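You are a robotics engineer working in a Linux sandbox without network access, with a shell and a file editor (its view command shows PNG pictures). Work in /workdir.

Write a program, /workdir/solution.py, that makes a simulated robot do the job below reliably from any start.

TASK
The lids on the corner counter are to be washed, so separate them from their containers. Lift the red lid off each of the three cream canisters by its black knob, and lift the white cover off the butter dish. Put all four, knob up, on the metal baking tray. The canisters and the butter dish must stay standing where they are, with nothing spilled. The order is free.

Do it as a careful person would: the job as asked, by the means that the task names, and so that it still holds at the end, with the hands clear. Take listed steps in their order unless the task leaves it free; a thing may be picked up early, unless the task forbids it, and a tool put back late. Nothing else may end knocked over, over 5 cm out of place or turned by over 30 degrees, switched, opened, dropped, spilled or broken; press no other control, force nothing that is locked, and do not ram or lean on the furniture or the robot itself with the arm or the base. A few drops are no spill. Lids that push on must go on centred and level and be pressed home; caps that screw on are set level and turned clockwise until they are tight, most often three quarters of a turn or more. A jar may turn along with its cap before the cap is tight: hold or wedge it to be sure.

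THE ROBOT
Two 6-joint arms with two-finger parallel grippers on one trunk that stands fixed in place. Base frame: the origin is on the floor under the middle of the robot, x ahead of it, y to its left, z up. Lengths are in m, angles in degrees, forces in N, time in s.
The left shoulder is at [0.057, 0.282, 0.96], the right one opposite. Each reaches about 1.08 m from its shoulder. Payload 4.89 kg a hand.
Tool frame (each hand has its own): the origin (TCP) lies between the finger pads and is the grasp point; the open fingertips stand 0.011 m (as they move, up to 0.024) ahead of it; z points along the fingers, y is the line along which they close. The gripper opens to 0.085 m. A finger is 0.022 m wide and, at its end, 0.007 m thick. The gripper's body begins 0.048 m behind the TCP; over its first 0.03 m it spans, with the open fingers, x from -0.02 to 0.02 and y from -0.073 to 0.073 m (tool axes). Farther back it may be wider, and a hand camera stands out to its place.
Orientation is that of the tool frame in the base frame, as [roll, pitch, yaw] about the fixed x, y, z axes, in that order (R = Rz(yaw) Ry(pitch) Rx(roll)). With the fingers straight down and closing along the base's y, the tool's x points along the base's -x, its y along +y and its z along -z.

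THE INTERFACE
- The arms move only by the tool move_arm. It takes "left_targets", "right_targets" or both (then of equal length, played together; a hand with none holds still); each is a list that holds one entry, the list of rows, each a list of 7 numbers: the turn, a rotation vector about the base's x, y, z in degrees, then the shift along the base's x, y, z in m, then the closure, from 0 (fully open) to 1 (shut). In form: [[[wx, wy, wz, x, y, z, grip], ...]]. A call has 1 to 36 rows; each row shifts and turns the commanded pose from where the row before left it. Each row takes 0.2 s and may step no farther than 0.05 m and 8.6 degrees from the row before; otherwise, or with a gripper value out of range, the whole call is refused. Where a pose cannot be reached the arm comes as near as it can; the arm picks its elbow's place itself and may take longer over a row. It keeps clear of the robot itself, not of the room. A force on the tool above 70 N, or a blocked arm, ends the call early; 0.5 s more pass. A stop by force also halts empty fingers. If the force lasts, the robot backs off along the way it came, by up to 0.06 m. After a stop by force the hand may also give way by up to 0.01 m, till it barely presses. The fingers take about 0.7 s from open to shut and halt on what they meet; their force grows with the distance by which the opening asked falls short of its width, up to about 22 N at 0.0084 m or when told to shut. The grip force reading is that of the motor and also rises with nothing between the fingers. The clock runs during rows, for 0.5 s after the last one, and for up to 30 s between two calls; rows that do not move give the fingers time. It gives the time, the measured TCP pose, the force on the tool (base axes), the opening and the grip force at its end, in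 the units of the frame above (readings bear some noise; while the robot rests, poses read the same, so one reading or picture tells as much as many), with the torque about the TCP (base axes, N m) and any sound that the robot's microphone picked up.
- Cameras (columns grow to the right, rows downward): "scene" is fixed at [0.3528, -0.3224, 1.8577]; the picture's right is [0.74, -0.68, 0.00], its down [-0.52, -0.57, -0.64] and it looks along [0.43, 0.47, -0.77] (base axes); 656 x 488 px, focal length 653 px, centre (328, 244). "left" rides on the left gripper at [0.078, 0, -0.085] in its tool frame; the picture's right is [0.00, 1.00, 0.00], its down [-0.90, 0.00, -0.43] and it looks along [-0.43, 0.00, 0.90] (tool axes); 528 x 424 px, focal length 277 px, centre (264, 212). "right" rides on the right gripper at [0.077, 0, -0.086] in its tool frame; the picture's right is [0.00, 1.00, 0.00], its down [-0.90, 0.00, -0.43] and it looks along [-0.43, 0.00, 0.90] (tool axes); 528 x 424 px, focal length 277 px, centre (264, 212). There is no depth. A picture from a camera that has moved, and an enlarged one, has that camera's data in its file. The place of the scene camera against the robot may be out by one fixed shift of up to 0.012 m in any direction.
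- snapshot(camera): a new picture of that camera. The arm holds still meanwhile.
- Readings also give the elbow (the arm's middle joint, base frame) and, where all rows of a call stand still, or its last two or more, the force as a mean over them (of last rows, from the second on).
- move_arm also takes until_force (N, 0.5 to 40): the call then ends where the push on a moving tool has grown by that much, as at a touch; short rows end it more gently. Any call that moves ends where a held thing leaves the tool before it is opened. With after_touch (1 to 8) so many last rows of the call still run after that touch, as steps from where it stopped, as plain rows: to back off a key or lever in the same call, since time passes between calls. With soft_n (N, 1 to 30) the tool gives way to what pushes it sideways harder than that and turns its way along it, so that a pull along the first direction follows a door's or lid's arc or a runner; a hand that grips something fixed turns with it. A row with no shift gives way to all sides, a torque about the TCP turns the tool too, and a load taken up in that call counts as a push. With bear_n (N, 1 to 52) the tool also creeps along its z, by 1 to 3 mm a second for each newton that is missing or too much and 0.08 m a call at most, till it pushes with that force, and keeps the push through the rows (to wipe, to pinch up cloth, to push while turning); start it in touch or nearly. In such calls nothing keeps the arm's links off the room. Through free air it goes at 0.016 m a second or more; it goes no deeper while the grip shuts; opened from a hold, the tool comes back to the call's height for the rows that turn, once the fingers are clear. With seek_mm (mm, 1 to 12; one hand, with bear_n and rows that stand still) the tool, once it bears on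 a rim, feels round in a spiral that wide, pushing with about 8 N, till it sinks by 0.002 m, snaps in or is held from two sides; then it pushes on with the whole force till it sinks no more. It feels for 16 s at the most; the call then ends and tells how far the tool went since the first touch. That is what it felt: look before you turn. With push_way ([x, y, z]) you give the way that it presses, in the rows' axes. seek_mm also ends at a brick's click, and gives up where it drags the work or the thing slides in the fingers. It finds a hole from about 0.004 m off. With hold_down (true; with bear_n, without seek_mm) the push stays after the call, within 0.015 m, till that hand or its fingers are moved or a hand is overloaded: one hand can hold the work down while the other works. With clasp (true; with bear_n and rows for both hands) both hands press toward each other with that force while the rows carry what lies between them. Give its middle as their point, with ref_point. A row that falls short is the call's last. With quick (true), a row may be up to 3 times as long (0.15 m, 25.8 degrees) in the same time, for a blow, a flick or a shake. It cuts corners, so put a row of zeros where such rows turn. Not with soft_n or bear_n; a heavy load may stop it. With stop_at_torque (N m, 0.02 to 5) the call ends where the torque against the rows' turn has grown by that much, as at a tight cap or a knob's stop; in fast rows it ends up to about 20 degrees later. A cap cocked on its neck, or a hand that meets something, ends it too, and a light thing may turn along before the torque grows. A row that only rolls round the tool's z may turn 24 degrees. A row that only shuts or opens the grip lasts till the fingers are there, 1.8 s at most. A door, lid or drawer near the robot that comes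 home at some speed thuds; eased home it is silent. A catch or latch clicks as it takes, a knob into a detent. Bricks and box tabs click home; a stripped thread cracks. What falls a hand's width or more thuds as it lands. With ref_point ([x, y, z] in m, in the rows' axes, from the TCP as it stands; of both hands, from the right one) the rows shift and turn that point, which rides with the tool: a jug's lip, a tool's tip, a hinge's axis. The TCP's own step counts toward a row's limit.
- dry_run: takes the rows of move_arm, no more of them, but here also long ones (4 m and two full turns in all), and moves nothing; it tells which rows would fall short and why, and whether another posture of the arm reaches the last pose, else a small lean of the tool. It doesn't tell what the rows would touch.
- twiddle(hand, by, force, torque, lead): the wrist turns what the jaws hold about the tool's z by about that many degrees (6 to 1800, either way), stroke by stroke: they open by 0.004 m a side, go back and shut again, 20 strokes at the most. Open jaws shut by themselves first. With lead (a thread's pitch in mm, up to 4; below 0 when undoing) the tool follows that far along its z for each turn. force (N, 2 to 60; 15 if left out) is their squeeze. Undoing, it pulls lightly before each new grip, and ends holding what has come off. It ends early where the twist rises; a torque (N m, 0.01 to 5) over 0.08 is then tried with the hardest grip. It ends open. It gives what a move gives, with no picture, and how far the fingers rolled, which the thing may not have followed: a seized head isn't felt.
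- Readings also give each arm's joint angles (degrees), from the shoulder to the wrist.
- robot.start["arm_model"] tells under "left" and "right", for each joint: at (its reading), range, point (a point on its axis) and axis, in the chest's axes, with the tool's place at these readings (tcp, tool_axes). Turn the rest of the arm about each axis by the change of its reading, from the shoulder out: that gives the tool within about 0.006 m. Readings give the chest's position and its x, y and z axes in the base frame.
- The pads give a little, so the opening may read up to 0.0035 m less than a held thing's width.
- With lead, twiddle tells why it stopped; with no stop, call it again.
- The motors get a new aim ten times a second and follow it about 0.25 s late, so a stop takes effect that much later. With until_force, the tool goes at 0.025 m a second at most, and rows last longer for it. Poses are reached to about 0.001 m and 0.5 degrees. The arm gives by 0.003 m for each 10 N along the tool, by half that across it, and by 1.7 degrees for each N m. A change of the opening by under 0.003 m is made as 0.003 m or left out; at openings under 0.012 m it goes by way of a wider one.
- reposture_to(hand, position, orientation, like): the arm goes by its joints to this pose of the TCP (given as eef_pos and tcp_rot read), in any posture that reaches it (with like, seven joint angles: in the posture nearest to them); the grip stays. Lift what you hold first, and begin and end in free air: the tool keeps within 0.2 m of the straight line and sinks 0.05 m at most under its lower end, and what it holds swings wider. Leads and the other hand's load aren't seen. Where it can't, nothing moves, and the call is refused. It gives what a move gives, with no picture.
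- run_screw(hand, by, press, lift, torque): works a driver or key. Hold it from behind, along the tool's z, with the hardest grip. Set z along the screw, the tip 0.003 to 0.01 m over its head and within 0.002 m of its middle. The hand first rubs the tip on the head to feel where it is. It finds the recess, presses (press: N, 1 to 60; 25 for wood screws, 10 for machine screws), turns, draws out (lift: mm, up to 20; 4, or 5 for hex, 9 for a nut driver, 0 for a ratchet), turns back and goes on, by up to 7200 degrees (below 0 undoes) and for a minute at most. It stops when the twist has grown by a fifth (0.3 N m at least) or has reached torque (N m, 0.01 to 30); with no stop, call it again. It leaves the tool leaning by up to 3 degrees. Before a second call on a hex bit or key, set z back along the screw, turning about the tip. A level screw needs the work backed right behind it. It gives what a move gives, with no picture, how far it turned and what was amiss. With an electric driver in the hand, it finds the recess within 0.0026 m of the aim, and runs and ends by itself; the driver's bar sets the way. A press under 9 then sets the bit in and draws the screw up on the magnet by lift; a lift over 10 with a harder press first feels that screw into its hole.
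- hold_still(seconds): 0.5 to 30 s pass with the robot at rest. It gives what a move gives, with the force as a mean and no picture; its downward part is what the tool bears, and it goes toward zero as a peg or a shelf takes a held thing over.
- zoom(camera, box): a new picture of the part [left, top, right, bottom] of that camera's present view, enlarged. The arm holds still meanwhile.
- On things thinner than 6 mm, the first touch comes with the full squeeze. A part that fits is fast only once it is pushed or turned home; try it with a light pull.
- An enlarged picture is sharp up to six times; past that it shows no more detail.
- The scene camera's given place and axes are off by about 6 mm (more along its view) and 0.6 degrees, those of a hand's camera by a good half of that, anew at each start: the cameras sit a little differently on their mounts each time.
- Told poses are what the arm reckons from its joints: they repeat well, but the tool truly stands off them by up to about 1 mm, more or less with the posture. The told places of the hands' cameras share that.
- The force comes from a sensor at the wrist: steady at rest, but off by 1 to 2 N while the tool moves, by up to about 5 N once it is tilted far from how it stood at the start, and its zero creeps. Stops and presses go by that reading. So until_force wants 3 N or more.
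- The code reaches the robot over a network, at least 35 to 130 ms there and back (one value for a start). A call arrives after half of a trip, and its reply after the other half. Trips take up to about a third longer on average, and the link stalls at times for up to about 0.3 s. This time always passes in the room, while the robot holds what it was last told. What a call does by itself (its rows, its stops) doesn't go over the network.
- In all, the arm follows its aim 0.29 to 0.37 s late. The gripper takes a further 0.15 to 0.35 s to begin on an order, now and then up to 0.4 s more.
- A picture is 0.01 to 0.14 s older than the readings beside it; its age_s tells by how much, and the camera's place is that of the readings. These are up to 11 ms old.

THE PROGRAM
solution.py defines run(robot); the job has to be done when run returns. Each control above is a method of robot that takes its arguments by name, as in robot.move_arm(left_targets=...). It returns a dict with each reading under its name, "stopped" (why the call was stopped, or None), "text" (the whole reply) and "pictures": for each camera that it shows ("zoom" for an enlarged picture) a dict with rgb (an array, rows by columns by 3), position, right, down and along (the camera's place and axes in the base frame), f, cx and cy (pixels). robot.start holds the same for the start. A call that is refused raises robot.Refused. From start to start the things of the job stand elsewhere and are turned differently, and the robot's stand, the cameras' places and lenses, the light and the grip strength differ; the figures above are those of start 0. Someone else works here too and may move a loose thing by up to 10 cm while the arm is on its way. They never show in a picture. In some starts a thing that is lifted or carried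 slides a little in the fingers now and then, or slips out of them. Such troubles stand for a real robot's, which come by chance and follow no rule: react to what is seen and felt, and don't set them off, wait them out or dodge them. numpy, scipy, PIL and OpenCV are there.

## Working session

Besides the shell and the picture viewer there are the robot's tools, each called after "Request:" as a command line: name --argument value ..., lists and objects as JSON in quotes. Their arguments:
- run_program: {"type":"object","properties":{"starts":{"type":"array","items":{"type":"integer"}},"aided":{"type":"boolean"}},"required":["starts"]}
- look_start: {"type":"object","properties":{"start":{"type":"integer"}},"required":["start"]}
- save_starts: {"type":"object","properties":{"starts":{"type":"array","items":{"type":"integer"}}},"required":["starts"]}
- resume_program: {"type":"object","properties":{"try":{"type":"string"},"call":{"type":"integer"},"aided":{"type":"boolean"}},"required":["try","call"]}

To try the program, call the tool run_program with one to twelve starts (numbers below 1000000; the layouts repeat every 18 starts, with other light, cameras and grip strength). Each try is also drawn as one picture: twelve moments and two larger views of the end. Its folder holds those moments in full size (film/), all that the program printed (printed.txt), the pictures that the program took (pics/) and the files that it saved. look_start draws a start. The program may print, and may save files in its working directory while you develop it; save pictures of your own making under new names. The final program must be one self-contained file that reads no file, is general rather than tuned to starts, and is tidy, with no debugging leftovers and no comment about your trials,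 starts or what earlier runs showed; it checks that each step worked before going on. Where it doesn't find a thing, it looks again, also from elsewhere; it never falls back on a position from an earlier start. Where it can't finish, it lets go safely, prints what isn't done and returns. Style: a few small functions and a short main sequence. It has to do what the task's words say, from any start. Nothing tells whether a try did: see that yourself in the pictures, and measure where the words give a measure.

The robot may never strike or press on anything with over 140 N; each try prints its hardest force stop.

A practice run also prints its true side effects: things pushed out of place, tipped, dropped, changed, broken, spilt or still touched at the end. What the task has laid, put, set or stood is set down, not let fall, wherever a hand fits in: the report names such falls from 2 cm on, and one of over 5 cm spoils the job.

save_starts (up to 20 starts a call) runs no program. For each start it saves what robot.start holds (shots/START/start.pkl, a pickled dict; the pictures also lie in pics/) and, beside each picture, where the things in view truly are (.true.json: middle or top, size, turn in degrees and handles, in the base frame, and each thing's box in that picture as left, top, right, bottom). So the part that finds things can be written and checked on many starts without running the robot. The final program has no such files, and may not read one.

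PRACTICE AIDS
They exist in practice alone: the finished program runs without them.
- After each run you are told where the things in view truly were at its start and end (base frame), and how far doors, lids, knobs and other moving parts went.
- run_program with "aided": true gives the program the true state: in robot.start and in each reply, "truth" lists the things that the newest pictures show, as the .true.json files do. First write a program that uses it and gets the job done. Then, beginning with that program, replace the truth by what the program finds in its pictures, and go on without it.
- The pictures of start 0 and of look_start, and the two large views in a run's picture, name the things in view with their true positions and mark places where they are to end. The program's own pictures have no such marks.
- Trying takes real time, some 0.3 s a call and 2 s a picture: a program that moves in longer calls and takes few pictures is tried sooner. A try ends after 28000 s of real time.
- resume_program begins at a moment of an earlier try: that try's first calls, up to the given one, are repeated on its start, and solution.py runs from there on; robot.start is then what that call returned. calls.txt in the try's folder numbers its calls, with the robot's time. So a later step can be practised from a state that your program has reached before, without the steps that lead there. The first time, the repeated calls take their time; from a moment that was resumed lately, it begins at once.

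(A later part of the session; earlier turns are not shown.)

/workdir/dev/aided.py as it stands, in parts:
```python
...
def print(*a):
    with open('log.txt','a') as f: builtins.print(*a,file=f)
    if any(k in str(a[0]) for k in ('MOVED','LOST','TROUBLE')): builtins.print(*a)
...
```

```bash
cd /workdir && ls -la . dev runs | head -80 && cat dev/aided.py
```

```text
.:
total 44
drwxr-xr-x  7 agent agent  4096 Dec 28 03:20 .
drwxr-xr-x 22 root  root   4096 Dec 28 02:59 ..
drwxr-xr-x  2 agent agent  4096 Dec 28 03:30 dev
drwxr-xr-x  2 agent agent  4096 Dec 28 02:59 pics
drwxr-xr-x 27 agent agent  4096 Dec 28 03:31 runs
drwxr-xr-x 40 agent agent  4096 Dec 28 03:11 shots
-rw-r--r--  1 agent agent 12816 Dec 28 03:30 solution.py
drwxr-xr-x  3 agent agent  4096 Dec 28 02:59 start0

dev:
total 22948
drwxr-xr-x 2 agent agent    4096 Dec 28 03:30 .
drwxr-xr-x 7 agent agent    4096 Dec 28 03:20 ..
-rw-r--r-- 1 agent agent 3763121 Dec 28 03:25 a.png
-rw-r--r-- 1 agent agent   12816 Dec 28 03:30 aided.py
-rw-r--r-- 1 agent agent    1588 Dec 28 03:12 common.py
-rw-r--r-- 1 agent agent    3523 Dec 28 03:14 kin.py
-rw-r--r-- 1 agent agent 2767032 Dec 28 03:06 m_left0.png
-rw-r--r-- 1 agent agent 2641407 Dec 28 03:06 m_left1.png
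-rw-r--r-- 1 agent agent 2976637 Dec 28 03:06 m_right0.png
-rw-r--r-- 1 agent agent 2793398 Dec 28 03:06 m_right1.png
-rw-r--r-- 1 agent agent 4273090 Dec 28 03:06 m_scene0.png
-rw-r--r-- 1 agent agent 4216382 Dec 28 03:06 m_scene1.png
-rw-r--r-- 1 agent agent    6092 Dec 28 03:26 motion.py
-rw-r--r-- 1 agent agent     598 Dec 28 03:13 t1.py
-rw-r--r-- 1 agent agent     651 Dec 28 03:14 t2.py
-rw-r--r-- 1 agent agent     802 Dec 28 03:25 t3.py
-rw-r--r-- 1 agent agent     665 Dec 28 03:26 t4.py

runs:
total 108
drwxr-xr-x 27 agent agent 4096 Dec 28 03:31 .
drwxr-xr-x  7 agent agent 4096 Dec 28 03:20 ..
drwxr-xr-x  4 agent agent 4096 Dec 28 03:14 003_start2
drwxr-xr-x  4 agent agent 4096 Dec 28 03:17 004_start2
drwxr-xr-x  4 agent agent 4096 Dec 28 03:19 005_start0
drwxr-xr-x  4 agent agent 4096 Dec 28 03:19 005_start1
drwxr-xr-x  4 agent agent 4096 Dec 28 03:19 005_start2
drwxr-xr-x  4 agent agent 4096 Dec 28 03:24 006_start0
drwxr-xr-x  4 agent agent 4096 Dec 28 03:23 006_start1
drwxr-xr-x  4 agent agent 4096 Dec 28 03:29 007_start2
drwxr-xr-x  4 agent agent 4096 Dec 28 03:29 007_start3
drwxr-xr-x  4 agent agent 4096 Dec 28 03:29 007_start4
drwxr-xr-x  4 agent agent 4096 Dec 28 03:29 007_start5
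drwxr-xr-x  4 agent agent 4096 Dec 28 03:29 007_start6
drwxr-xr-x  4 agent agent 4096 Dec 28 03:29 007_start7
drwxr-xr-x  4 agent agent 4096 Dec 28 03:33 008_start10
drwxr-xr-x  4 agent agent 4096 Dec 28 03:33 008_start11
drwxr-xr-x  4 agent agent 4096 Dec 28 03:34 008_start12
drwxr-xr-x  4 agent agent 4096 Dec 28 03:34 008_start13
drwxr-xr-x  4 agent agent 4096 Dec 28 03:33 008_start14
drwxr-xr-x  4 agent agent 4096 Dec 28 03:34 008_start15
drwxr-xr-x  4 agent agent 4096 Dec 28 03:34 008_start16
drwxr-xr-x  4 agent agent 4096 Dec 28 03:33 008_start17
drwxr-xr-x  4 agent agent 4096 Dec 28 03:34 008_start18
drwxr-xr-x  4 agent agent 4096 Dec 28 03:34 008_start26
drwxr-xr-x  4 agent agent 4096 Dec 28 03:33 008_start8
drwxr-xr-x  4 agent agent 4096 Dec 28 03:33 008_start9
from dataclasses import dataclass

import cv2
import numpy as np
from scipy.optimize import least_squares
from scipy.spatial.transform import Rotation

UP = np.array([0.0, 0.0, 1.0])
COUNTER_Z = 0.91
TRAY_HALF, TRAY_RIM, TRAY_FLOOR = np.array([0.195, 0.135]), COUNTER_Z + 0.018, COUNTER_Z + 0.003
ARM_BASE = np.array([0.06, 0.42, 0.96])
UPPER_ARM, FOREARM, WRIST_SIDE, WRIST_LINK, TOOL_LENGTH = 0.425, 0.392, 0.134, 0.1, 0.242
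AMPLE, LEAST = 0.04, 0.004


class Trouble(Exception):
    pass


def dot(a, b):
    return (a * b).sum(-1)


def spin(degrees):
    c, s = np.cos(np.radians(degrees)), np.sin(np.radians(degrees))
    return np.array([[c, -s], [s, c]])


def tool_axes(pose):
    heading, tilt = np.radians(pose[..., 3]), np.radians(pose[..., 4:5])
    ahead = np.stack([np.cos(heading), np.sin(heading), 0 * heading], -1)
    x = ahead * np.cos(tilt) + UP * np.sin(tilt)
    z = ahead * np.sin(tilt) - UP * np.cos(tilt)
    return x, np.cross(z, x), z


def arm_balls(poses, load):
    x, y, z = tool_axes(poses)
    tcp = poses[..., :3]
    wrist = tcp - TOOL_LENGTH * z
    d = wrist - ARM_BASE
    pan = np.arctan2(d[..., 1], d[..., 0]) + np.arcsin(np.minimum(WRIST_SIDE / np.hypot(d[..., 0], d[..., 1]), 1))
    out = np.stack([np.cos(pan), np.sin(pan), 0 * pan], -1)
    side = np.cross(UP, out)
    link = np.cross(z, side)
    link /= np.linalg.norm(link, axis=-1, keepdims=True) + 1e-9
    knee = wrist - WRIST_LINK * link
    a, b = dot(knee - ARM_BASE, out), (knee - ARM_BASE)[..., 2]
    span = np.hypot(a, b)
    lean = np.arctan2(a, b) - np.arccos(np.clip((span**2 + UPPER_ARM**2 - FOREARM**2) / (2 * span * UPPER_ARM), -1, 1))
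    elbow = ARM_BASE + UPPER_ARM * (out * np.sin(lean)[..., None] + UP * np.cos(lean)[..., None])
    roll = np.degrees(np.abs(np.arctan2(dot(y, link), -dot(x, link))))
    slack = np.minimum.reduce([1.5 * (UPPER_ARM + FOREARM - span), span - 0.25, 0.006 * (171 - roll), 0.3 * (0.9 - np.abs(dot(z, side)))])

    def tool(u, v, w):
        return tcp + u * x + v * y + w * z

    links = [(elbow - 0.147 * side, elbow - 0.027 * side, 0.058, 3), (elbow, knee + 0.127 * side, 0.04, 9),
             (knee + 0.147 * side, knee, 0.042, 5), (knee - 0.02 * link, wrist, 0.042, 4),
             (wrist - 0.02 * z, wrist + 0.14 * z, 0.042, 5),
             (tool(0, -0.045, -0.065), tool(0, 0.045, -0.065), 0.025, 3),
             (tool(0.045, 0, -0.11), tool(0.085, 0, -0.095), 0.028, 2),
             (tool(-0.04, -0.015, -0.11), tool(-0.04, 0.015, -0.11), 0.025, 2)]
    if load is not None:
        ahead = np.cross(UP, y)
        links += [(tool(0, v, -0.025), tool(0, v, 0.005), 0.014, 2) for v in (-0.036, 0.036) if not len(load)]
        links += [(tcp + u * ahead - v * y + w * UP,) * 2 + (r, 1) for u, v, w, r in load]
    balls = [(p + s * (q - p), r) for p, q, r, n in links for s in np.linspace(0, 1, n)]
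    return np.stack([c for c, _ in balls], -2), np.array([r for _, r in balls]), slack


def block(xy, half, top, yaw=0.0, bottom=0.0, rounding=0.0):
    return [*xy, np.cos(np.radians(yaw)), np.sin(np.radians(yaw)), *np.subtract(half, rounding), rounding, bottom, top]


def post(xy, radius, top, bottom=0.0):
    return block(xy, (radius, radius), top, bottom=bottom, rounding=radius)


def outside(a, b):
    return np.hypot(np.maximum(a, 0), np.maximum(b, 0)) + np.minimum(np.maximum(a, b), 0)


def clearance(poses, blocks, load=None):
    centres, radii, slack = arm_balls(poses, load)
    px, py, pz = np.moveaxis(centres.astype(np.float32), -1, 0)
    gap = np.inf
    for cx, cy, c, s, hx, hy, rounding, bottom, top in np.float32(blocks):
        flat = outside(np.abs((px - cx) * c + (py - cy) * s) - hx, np.abs((py - cy) * c - (px - cx) * s) - hy)
        gap = np.minimum(gap, outside(flat - rounding, np.maximum(bottom - pz, pz - top)))
    gap = gap - radii
    if load is not None and len(load):
        gap[..., -len(load):] *= 2
    return np.minimum(gap.min(-1), slack)


def stride(a, b):
    d = b - a
    return np.maximum(np.linalg.norm(d[..., :3], axis=-1), 0.005 * np.linalg.norm(d[..., 3:], axis=-1))


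def plan_path(start, goal, blocks, load=()):
    rng = np.random.default_rng(0)
    steps = np.linspace(0, 1, max(6, int(stride(start, goal) / 0.05)))[:, None]
    best = np.linspace(start, goal, 5)
    if len(load):
        best[1:-1, 2] = start[2], goal[2], goal[2]
    spread = np.array([[0], [1], [1], [1], [0]]) * ([0.06, 0.06, 0.015, 12, 0] if len(load) else [0.05, 0.05, 0.05, 12, 8])
    for scale in (0, 1.5, 1.5, 1, 1, 1, 0.5, 0.5, 0.5, 0.25, 0.25, 0.25):
        paths = best + scale * spread * rng.normal(size=(60 if scale else 1, 5, 5)) * (rng.random((60 if scale else 1, 5, 1)) < 0.6)
        paths[0] = best
        legs = stride(paths[:, :-1], paths[:, 1:])
        poses = paths[:, :-1, None] + np.diff(paths, axis=1)[:, :, None] * steps
        gaps = clearance(poses, blocks, load)
        if len(load):
            off_level = np.minimum(np.abs(poses[..., 2] - goal[2]), 0.02) * 4
        else:
            off_level = np.maximum(COUNTER_Z + 0.23 - poses[..., 2], 0)
        cost = dot(legs + 0.02, (1 + 30 * (np.maximum(AMPLE - gaps, 0) / AMPLE) ** 3 + 30 * off_level).mean(-1))
        best, gaps = paths[cost.argmin()], gaps[cost.argmin()]
        if not scale and gaps.min() > AMPLE and off_level.max() < 0.01:
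            break
    if gaps.min() < min(LEAST, gaps[0, 0] - 0.002, gaps[-1, -1] - 0.002):
        raise Trouble("no clear way for the arm")
    return best[1:]


def furniture(corner, yaw):
    def at(x, y):
        return corner + spin(yaw) @ (x, y)

    def box(x0, x1, y0, y1, bottom, top):
        return block(at((x0 + x1) / 2, (y0 + y1) / 2), ((x1 - x0) / 2, (y1 - y0) / 2), top, yaw, bottom)

    return [box(0, 0.7, -0.5, 0.5, 0, TRAY_RIM), box(-1.5, 1, 0.457, 1, 0, 3), box(0.62, 1, -1, 1, 0, 3),
            box(-0.14, 1, -1.5, -0.46, 0, 3), box(0.28, 1, -0.5, 0.5, 1.385, 3),
            box(0.32, 0.41, -0.185, 0.35, 1.217, 1.28), post(at(0.405, 0.04), 0.105, 0.96),
            post(at(0.43, 0.04), 0.055, 1.25), box(0.335, 0.62, 0.26, 0.46, 0, 1.12)]

import pickle,builtins
LOG=[]
def print(*a):
    with open('log.txt','a') as f: builtins.print(*a,file=f)
    if any(k in str(a[0]) for k in ('MOVED','LOST','TROUBLE')): builtins.print(*a)
class Hand:
    def __init__(s, robot):
        s.robot=robot; s.grip=0.0; s.read(robot.start); s.aim=s.pose.copy(); s.last={}
    def read(s,r):
        s.r=r
        R=Rotation.from_euler('xyz',r['left_tcp_rot'],degrees=True).as_matrix()
        h=np.degrees(np.arctan2(-R[0,1],R[1,1]))+180
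        s.pose=np.array([*r['left_eef_pos'],h%360,np.degrees(np.arctan2(R[2,0],-R[2,2]))])
    def move(s,path,step=0.04,grip=None,**kw):
        if grip is not None: s.grip=grip
        P=[s.aim]
        for b in path:
            n=int(stride(P[-1],b)/step)+1
            P+=list(np.linspace(P[-1],b,n+1)[1:])
        P=np.array(P);R=Rotation.from_matrix(np.stack(tool_axes(P),-1))
        rows=np.c_[(R[1:]*R[:-1].inv()).as_rotvec(degrees=True),np.diff(P[:,:3],axis=0),np.full(len(P)-1,s.grip)]
        for i in range(0,len(rows),36):
            r=s.robot.move_arm(left_targets=[rows[i:i+36].tolist()],**kw);s.read(r)
            s.note(r)
            print(f"  t={r['t']} aim={P[-1].round(3)} err={(s.pose-P[-1]).round(4)} F={r['left_force']} w={r['left_gripper_width']} stop={str(r['stopped'])[:60]}",[k+str(r[k]) for k in r if 'sound' in k or 'heard' in k])
            if r['stopped']:
                s.aim=s.pose.copy();return r['stopped']
        s.aim=P[-1]
    def note(s,r):
        for t in r.get('truth',[]):
            if 'lid' in t['name'] or 'tray' in t['name'] or 'canister' in t['name'] or 'lamp'==t['name'][-4:] or 'dish' in t['name']:
                o=s.last.get(t['name'])
                if o and t['name']!=getattr(s,'held',None) and np.linalg.norm(np.subtract(o['centre'],t['centre']))>0.004: print('  MOVED',t['name'],o['centre'],t['centre'],o['yaw'],t['yaw'],t['tilt'],'t',r['t'],'hand',s.pose.round(2))
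                s.last[t['name']]=t
    def look(s,name,cam='left'):
        r=s.robot.snapshot(camera=cam);s.note(r);LOG.append((name,dict(r['pictures'][cam]),dict(s.last),s.pose.copy(),s.r['left_gripper_width']));return r
def run(robot):
    np.set_printoptions(suppress=True)
    try: main(robot)
    except Trouble as e: print('TROUBLE',e)
    pickle.dump(LOG,open('log.pkl','wb'))
def main(robot):
    H=Hand(robot);H.note(robot.start)
    T=H.last
    dy=T['left fridge door']['centre'][1]+.504 if 'left fridge door' in T else [t for t in robot.start['truth'] if 'fridge' in t['name']][0]['centre'][1]+.504
    room=furniture(np.array([.52,.1725+dy]),0)+[post(robot.start['right_eef_pos'][:2],.1,3,robot.start['right_eef_pos'][2]-.03)]
    def blocks(skip=None):
        B=list(room)
        for n,t in T.items():
            if n==skip: continue
            if 'canister' in n: B.append(post(t['centre'][:2],t['size'][0]/2,t['foot_top_z'][1]))
            elif n=='butter dish lid': B+=[block(t['centre'][:2],(.075,.043),t['foot_top_z'][1]-.018,t['yaw']),post(t['centre'][:2],.013,t['foot_top_z'][1])]
            elif 'lid' in n: B+=[post(t['centre'][:2],t['size'][0]/2,t['foot_top_z'][1]-.028),post(t['centre'][:2],.013,t['foot_top_z'][1])]
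        return B
    def go(goal,load=(),skip=None,**kw):
        return H.move(plan_path(H.aim,np.array(goal,float),blocks(skip),load),**kw)
    def survey():
        go([.53,.17+dy,1.36,180,0],grip=0);H.look('survey');H.look('scene','scene')
    survey()
    slots={'butter dish lid':(.058,-.075),'corn lid':(.045,.105),'popcorn lid':(-.055,.02),'coffee lid':(-.052,-.108)}
    for name in ['popcorn lid','butter dish lid','coffee lid','corn lid']:
      for attempt in range(3):
        print('==',name,attempt)
        cover='butter' in name
        def grasp_for(t,keep=None):
            O=np.array([[0,0,0,h,tl] for h in range(15,360,5) for tl in range(0,66,5)],float) if keep is None else np.array([[0,0,0,*keep]])
            x,_,z=tool_axes(O);tl=np.radians(O[:,4:5])
            b=np.clip(((.011 if cover else .018)-.010*np.sin(tl))/np.cos(tl),.007,.018)
            O[:,:3]=np.array(t['handles'][0])+.001*x-(.0235-b)*z
            hov=O.copy();hov[:,:3]+=-.08*z
            g=np.minimum(clearance(O,blocks(name)),clearance(hov,blocks(name)))
            i=(np.minimum(g,AMPLE)-1e-4*abs(O[:,4]-20)-1e-5*abs(O[:,3]-H.aim[3])).argmax()
            print('  grasp',O[i].round(3),round(g[i],3))
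            if g[i]<LEAST: raise Trouble('unreachable')
            return O[i],hov[i]
        for k in range(3):
            t=T[name];G,hov=grasp_for(t)
            go(hov,grip=0);H.look('hover '+name)
            if np.linalg.norm(np.subtract(t['centre'],T[name]['centre']))<.004: break
        t=T[name]
        H.move([(2*G+hov)/3],step=.02,grip=.35)
        H.move([G],step=.01);H.look('at '+name)
        if np.linalg.norm(np.subtract(t['centre'],T[name]['centre']))>.01:
            H.move([hov],step=.02);continue
        H.move([G],grip=1);H.held=name
        below=G[2]-t['foot_top_z'][0];st=None;up=G.copy();up[2]=max(G[2]+.024,.946+below)
        off=G[:2]-t['centre'][:2]
        if cover: ring=[(*(spin(t['yaw']-G[3])@(u,v)),.022-below,.022) for u in (-.055,0,.055) for v in (-.022,.022)]
        else: ring=[(*(spin(a)@(t['size'][0]/2-.008,0)),.008-below,.008) for a in range(0,360,30)]
        if not st:
          for k in range(3):
            tr=T['baking tray'];ty=(tr['yaw']+180)%180-90
            xy=np.array(tr['centre'][:2])+spin(ty)@slots[name]
            hs=np.arange(15,360,15.) if not cover else np.array([(G[3]+ty+90-t['yaw']+j*180)%360 for j in (0,1)])
            O=np.array([[*(xy+spin(h-G[3])@off),TRAY_FLOOR+below,h,G[4]] for h in hs])
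            g=np.minimum(clearance(O,blocks(name)),clearance(O+[0,0,.05,0,0],blocks(name)))
            i=(np.minimum(g,AMPLE)-2e-5*abs(O[:,3]-G[3])).argmax();D=O[i];print('  put',D.round(3),round(g[i],3))
            path=[up]+list(plan_path(up,D+[0,0,.033,0,0],blocks(name),ring)) if k==0 else plan_path(H.aim,D+[0,0,.033,0,0],blocks(name),ring)
            print('  carry',np.round(path,3).tolist())
            st=H.move(path,step=.03);H.look('over '+name)
            if st or np.linalg.norm(np.subtract(tr['centre'],T['baking tray']['centre']))<.004: break
        if not st:
            H.move([D-[0,0,.01,0,0]],step=.003,until_force=3)
        else: print('  LOST at',H.pose.round(3),'foot',round(H.pose[2]-below,3),robot.hold_still(seconds=1)['left_gripper_width'])
        H.move([H.aim],grip=.35)
        H.move([H.aim-[*(.08*tool_axes(H.aim)[2]),0,0]],step=.02);H.look('after '+name);H.held=None
        print('  now',T[name])
        if not st: break
        survey();print('  now',T[name])
        if T[name]['tilt']>30 or T[name]['centre'][2]<.8: break
    survey()
```

```bash
cd /workdir && cat dev/common.py && ls shots/0 shots/0/pics && cat shots/0/pics/*left*.true.json | head -100; nproc
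```

```text
import pickle,json,glob,numpy as np
from PIL import Image
def start(s): return pickle.load(open(f'/workdir/shots/{s}/start.pkl','rb'))
def truth(s):
    seen={}
    for f in glob.glob(f'/workdir/shots/{s}/pics/*.true.json'):
        for t in json.load(open(f))['things']: seen[t['name']]=t
    return seen
def ray(p,u,v):
    d=np.array(p['along'])+(u-p['cx'])/p['f']*np.array(p['right'])+(v-p['cy'])/p['f']*np.array(p['down'])
    return d/np.linalg.norm(d)
def proj(p,X):
    d=np.asarray(X,float)-p['position']; z=d@p['along']
    return np.stack([p['cx']+p['f']*(d@p['right'])/z,p['cy']+p['f']*(d@p['down'])/z],-1)
def onz(p,u,v,z,ax=2):
    d=ray(p,u,v); return p['position']+d*(z-p['position'][ax])/d[ax]
def tri(obs):
    A=0;b=0
    for p,u,v in obs:
        d=ray(p,u,v);M=np.eye(3)-np.outer(d,d);A=A+M;b=b+M@p['position']
    X=np.linalg.solve(A,b)
    return X.round(3),[np.round(proj(p,X)-[u,v],1).tolist() for p,u,v in obs]
import cv2
def ortho(p,z,x0=0.3,x1=1.2,y0=-0.45,y1=0.75,res=0.0015):
    xs=np.arange(x1,x0,-res);ys=np.arange(y1,y0,-res)
    X,Y=np.meshgrid(xs,ys,indexing='ij')
    uv=proj(p,np.stack([X,Y,0*X+z],-1)).astype(np.float32)
    im=cv2.remap(p['rgb'],uv[...,0]-.5,uv[...,1]-.5,cv2.INTER_LINEAR)
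    im=(255*(im/255.)**0.7).astype(np.uint8)
    for x in np.arange(np.ceil(x0*10)/10,x1,0.1):
        r=int((x1-x)/res);im[r,::4]=(0,255,255);cv2.putText(im,f'{x:.1f}',(0,r),0,0.4,(0,255,255))
    for y in np.arange(np.ceil(y0*10)/10,y1,0.1):
        c=int((y1-y)/res);im[::4,c]=(0,255,255);cv2.putText(im,f'{y:.1f}',(c,12),0,0.4,(0,255,255))
    return im
shots/0:
pics
start.pkl

shots/0/pics:
000_left.json
000_left.png
000_left.true.json
000_right.json
000_right.png
000_right.true.json
000_scene.json
000_scene.png
000_scene.true.json
{"time_s": 0.0, "things": [{"name": "corn lid", "centre": [0.68, 0.5, 1.056], "size": [0.114, 0.114, 0.044], "yaw": 90.0, "tilt": 0, "foot_top_z": [1.034, 1.078], "handles": [[0.68, 0.5, 1.072]], "box": [435, 283, 499, 334]}, {"name": "baking tray", "centre": [0.625, 0.231, 0.919], "size": [0.39, 0.27, 0.018], "yaw": -91.0, "tilt": 0, "foot_top_z": [0.91, 0.928], "box": [86, 139, 379, 303]}, {"name": "butter dish lid", "centre": [0.941, -0.1, 0.954], "size": [0.15, 0.086, 0.075], "yaw": -86.0, "tilt": 0, "foot_top_z": [0.916, 0.991], "handles": [[0.941, -0.1, 0.986]]}, {"name": "coffee lid", "centre": [0.63, -0.05, 1.046], "size": [0.108, 0.108, 0.044], "yaw": 90.0, "tilt": 0, "foot_top_z": [1.024, 1.068], "handles": [[0.63, -0.05, 1.062]], "box": [0, 245, 37, 312]}, {"name": "popcorn lid", "centre": [0.7, -0.18, 1.026], "size": [0.1, 0.1, 0.044], "yaw": 90.0, "tilt": 0, "foot_top_z": [1.004, 1.048], "handles": [[0.7, -0.18, 1.042]]}, {"name": "corn canister", "centre": [0.68, 0.5, 0.975], "size": [0.11, 0.11, 0.13], "yaw": -90.0, "tilt": 0, "foot_top_z": [0.91, 1.04], "box": [367, 230, 481, 288]}, {"name": "left fridge door", "centre": [0.413, -0.504, 1.27], "handles": [[0.329, -0.665, 1.2]], "moves": "turns", "axis": [0.0, 0.0, -1.0], "pivot":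 [0.41, -0.312, 0.0], "now": 0.0, "shut_open": [0.0, 110.0]}, {"name": "coffee canister", "centre": [0.63, -0.05, 0.97], "size": [0.104, 0.104, 0.12], "yaw": -90.0, "tilt": 0, "foot_top_z": [0.91, 1.03], "box": [0, 198, 91, 296]}, {"name": "desk lamp", "centre": [0.925, 0.255, 1.091], "size": [0.53, 0.167, 0.362], "yaw": -90.0, "tilt": 0, "foot_top_z": [0.91, 1.272], "box": [175, 332, 285, 410]}]}2
```

```bash
cd /workdir && cat > dev/data.py <<'E'
import pickle,glob,numpy as np,cv2
from common import *
def logs():
    out={}
    for f in sorted(glob.glob('/workdir/runs/00[678]_start*/log.pkl')):
        out[f.split('/')[-2]]=pickle.load(open(f,'rb'))
    return out
def sheet(ims,cols,path,labels=None,scale=1):
    h=max(i.shape[0] for i in ims);w=max(i.shape[1] for i in ims)
    rows=(len(ims)+cols-1)//cols
    S=np.zeros((rows*h,cols*w,3),np.uint8)
    for k,i in enumerate(ims):
        if i.ndim==2: i=np.dstack([i]*3)
        i=np.ascontiguousarray(i).astype(np.uint8).copy()
        if labels: cv2.putText(i,str(labels[k]),(3,14),0,0.45,(0,255,0),1)
        S[k//cols*h:k//cols*h+i.shape[0],k%cols*w:k%cols*w+i.shape[1]]=i
    if scale!=1: S=cv2.resize(S,None,fx=scale,fy=scale,interpolation=cv2.INTER_AREA)
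    Image.fromarray(S).save(path)
E
cd dev && python -c "
from data import *
L=logs()
ims=[];lab=[]
for k,l in L.items():
    ims.append(l[0][1]['rgb']);lab.append(k)
sheet(ims[:12],4,'a.png',lab[:12])
l=L['008_start12']
print([x[0] for x in l])
sheet([x[1]['rgb'] for x in l if x[0]!='scene'][:16],4,'b.png',[x[0] for x in l if x[0]!='scene'])
"; grep -A12 -B3 LOST ../runs/008_start12/log.txt | cut -c1-260;  grep -A7 -B3 LOST ../runs/008_start13/log.txt | cut -c1-260
```

```text
['survey', 'scene', 'hover popcorn lid', 'at popcorn lid', 'over popcorn lid', 'after popcorn lid', 'hover butter dish lid', 'at butter dish lid', 'over butter dish lid', 'after butter dish lid', 'survey', 'scene', 'hover butter dish lid', 'at butter dish lid', 'over butter dish lid', 'after butter dish lid', 'hover coffee lid', 'at coffee lid', 'over coffee lid', 'after coffee lid', 'hover corn lid', 'at corn lid', 'over corn lid', 'after corn lid', 'survey', 'scene']
  put [  0.726   0.157   0.992 301.     60.   ] 0.034
  carry [[0.933, -0.089, 1.025, 305.0, 60.0], [0.881, -0.027, 1.025, 304.0, 60.0], [0.829, 0.034, 1.025, 303.0, 60.0], [0.761, 0.091, 1.025, 311.407, 60.0], [0.726, 0.157, 1.025, 301.0, 60.0]]
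  t=34.7 aim=[  0.726   0.157   1.025 301.     60.   ] err=[ 0.1016 -0.1217  0.0001  2.2196  0.0014] F=[0.0, -0.7, -1.2] w=0.0 stop=stopped in row 8 (left hand): the held thing left the tool;  []
  LOST at [  0.828   0.035   1.025 303.22   60.001] foot 0.946 0.0
  t=37.9 aim=[  0.828   0.035   1.025 303.22   60.001] err=[ 0.0001  0.      0.     -0.0736 -0.1008] F=[0.2, -0.8, -1.0] w=0.0559 stop=None []
  t=39.7 aim=[  0.79    0.093   1.065 303.22   60.001] err=[ 0.0004 -0.0002  0.0001  0.013  -0.1004] F=[-0.2, -0.5, -1.3] w=0.0559 stop=None []
  now {'name': 'butter dish lid', 'centre': [0.859, -0.057, 0.955], 'size': [0.15, 0.086, 0.075], 'yaw': -110.0, 'tilt': 11, 'foot_top_z': [0.91, 1.0], 'handles': [[0.853, -0.055, 0.987]]}
  t=45.1 aim=[  0.53   0.17   1.36 180.     0.  ] err=[-0.0006 -0.0002 -0.0005 -0.1998  0.1   ] F=[0.0, -0.2, 0.1] w=0.0848 stop=None []
  now {'name': 'butter dish lid', 'centre': [0.859, -0.057, 0.955], 'size': [0.15, 0.086, 0.075], 'yaw': -110.0, 'tilt': 11, 'foot_top_z': [0.91, 1.0], 'handles': [[0.853, -0.055, 0.987]]}
== butter dish lid 1
  grasp [ 0.845 -0.059  1.001 25.    35.   ] 0.04
  t=51.5 aim=[ 0.804 -0.078  1.067 25.    35.   ] err=[-0.0003  0.0003  0.0001  0.1875  0.101 ] F=[0.9, -0.6, -0.2] w=0.0848 stop=None []
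  t=53.0 aim=[ 0.831 -0.065  1.023 25.    35.   ] err=[-0.0006  0.0004 -0.0006  0.13    0.1007] F=[0.4, -1.1, -1.0] w=0.0559 stop=None []
  t=54.3 aim=[ 0.845 -0.059  1.001 25.    35.   ] err=[-0.0007  0.0003 -0.0008  0.13    0.1007] F=[0.3, -1.3, -1.0] w=0.0559 stop=None []
  t=56.1 aim=[ 0.845 -0.059  1.001 25.    35.   ] err=[-0.0008  0.0003 -0.0006  0.0725  0.1004] F=[-0.7, -0.7, -0.8] w=0.0228 stop=None []
  put [ 0.721  0.139  1.004 45.    35.   ] 0.044
  put [  0.726   0.157   0.992 301.     60.   ] 0.034
  carry [[0.933, -0.089, 1.025, 305.0, 60.0], [0.881, -0.027, 1.025, 304.0, 60.0], [0.829, 0.034, 1.025, 303.0, 60.0], [0.761, 0.091, 1.025, 311.407, 60.0], [0.726, 0.157, 1.025, 301.0, 60.0]]
  t=34.9 aim=[  0.726   0.157   1.025 301.     60.   ] err=[ 0.0168 -0.0319 -0.0002  5.3074  0.2018] F=[-6.3, -1.7, -2.7] w=0.0 stop=stopped in row 12 (left hand): the held thing left the tool; []
  LOST at [  0.743   0.125   1.025 306.307  60.202] foot 0.946 0.0
  t=38.5 aim=[  0.743   0.125   1.025 306.307  60.202] err=[0.0001 0.0001 0.0001 0.     0.    ] F=[-5.5, -1.3, -2.2] w=0.0558 stop=None []
  t=40.1 aim=[  0.702   0.181   1.065 306.307  60.202] err=[-0.0002  0.0007  0.0008  0.1     0.    ] F=[-5.4, -1.1, -2.0] w=0.0558 stop=None []
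  now {'name': 'butter dish lid', 'centre': [0.808, 0.058, 0.961], 'size': [0.15, 0.086, 0.075], 'yaw': -80.0, 'tilt': 11, 'foot_top_z': [0.91, 1.012], 'handles': [[0.814, 0.056, 0.993]]}
  t=45.8 aim=[  0.53   0.17   1.36 180.     0.  ] err=[-0.0002  0.0004  0.0004 -0.4     0.    ] F=[0.1, -0.1, 0.4] w=0.0853 stop=None []
  now {'name': 'butter dish lid', 'centre': [0.808, 0.058, 0.961], 'size': [0.15, 0.086, 0.075], 'yaw': -80.0, 'tilt': 11, 'foot_top_z': [0.91, 1.012], 'handles': [[0.814, 0.056, 0.993]]}
== butter dish lid 1
  grasp [  0.807   0.063   1.006 315.     40.   ] 0.042
```

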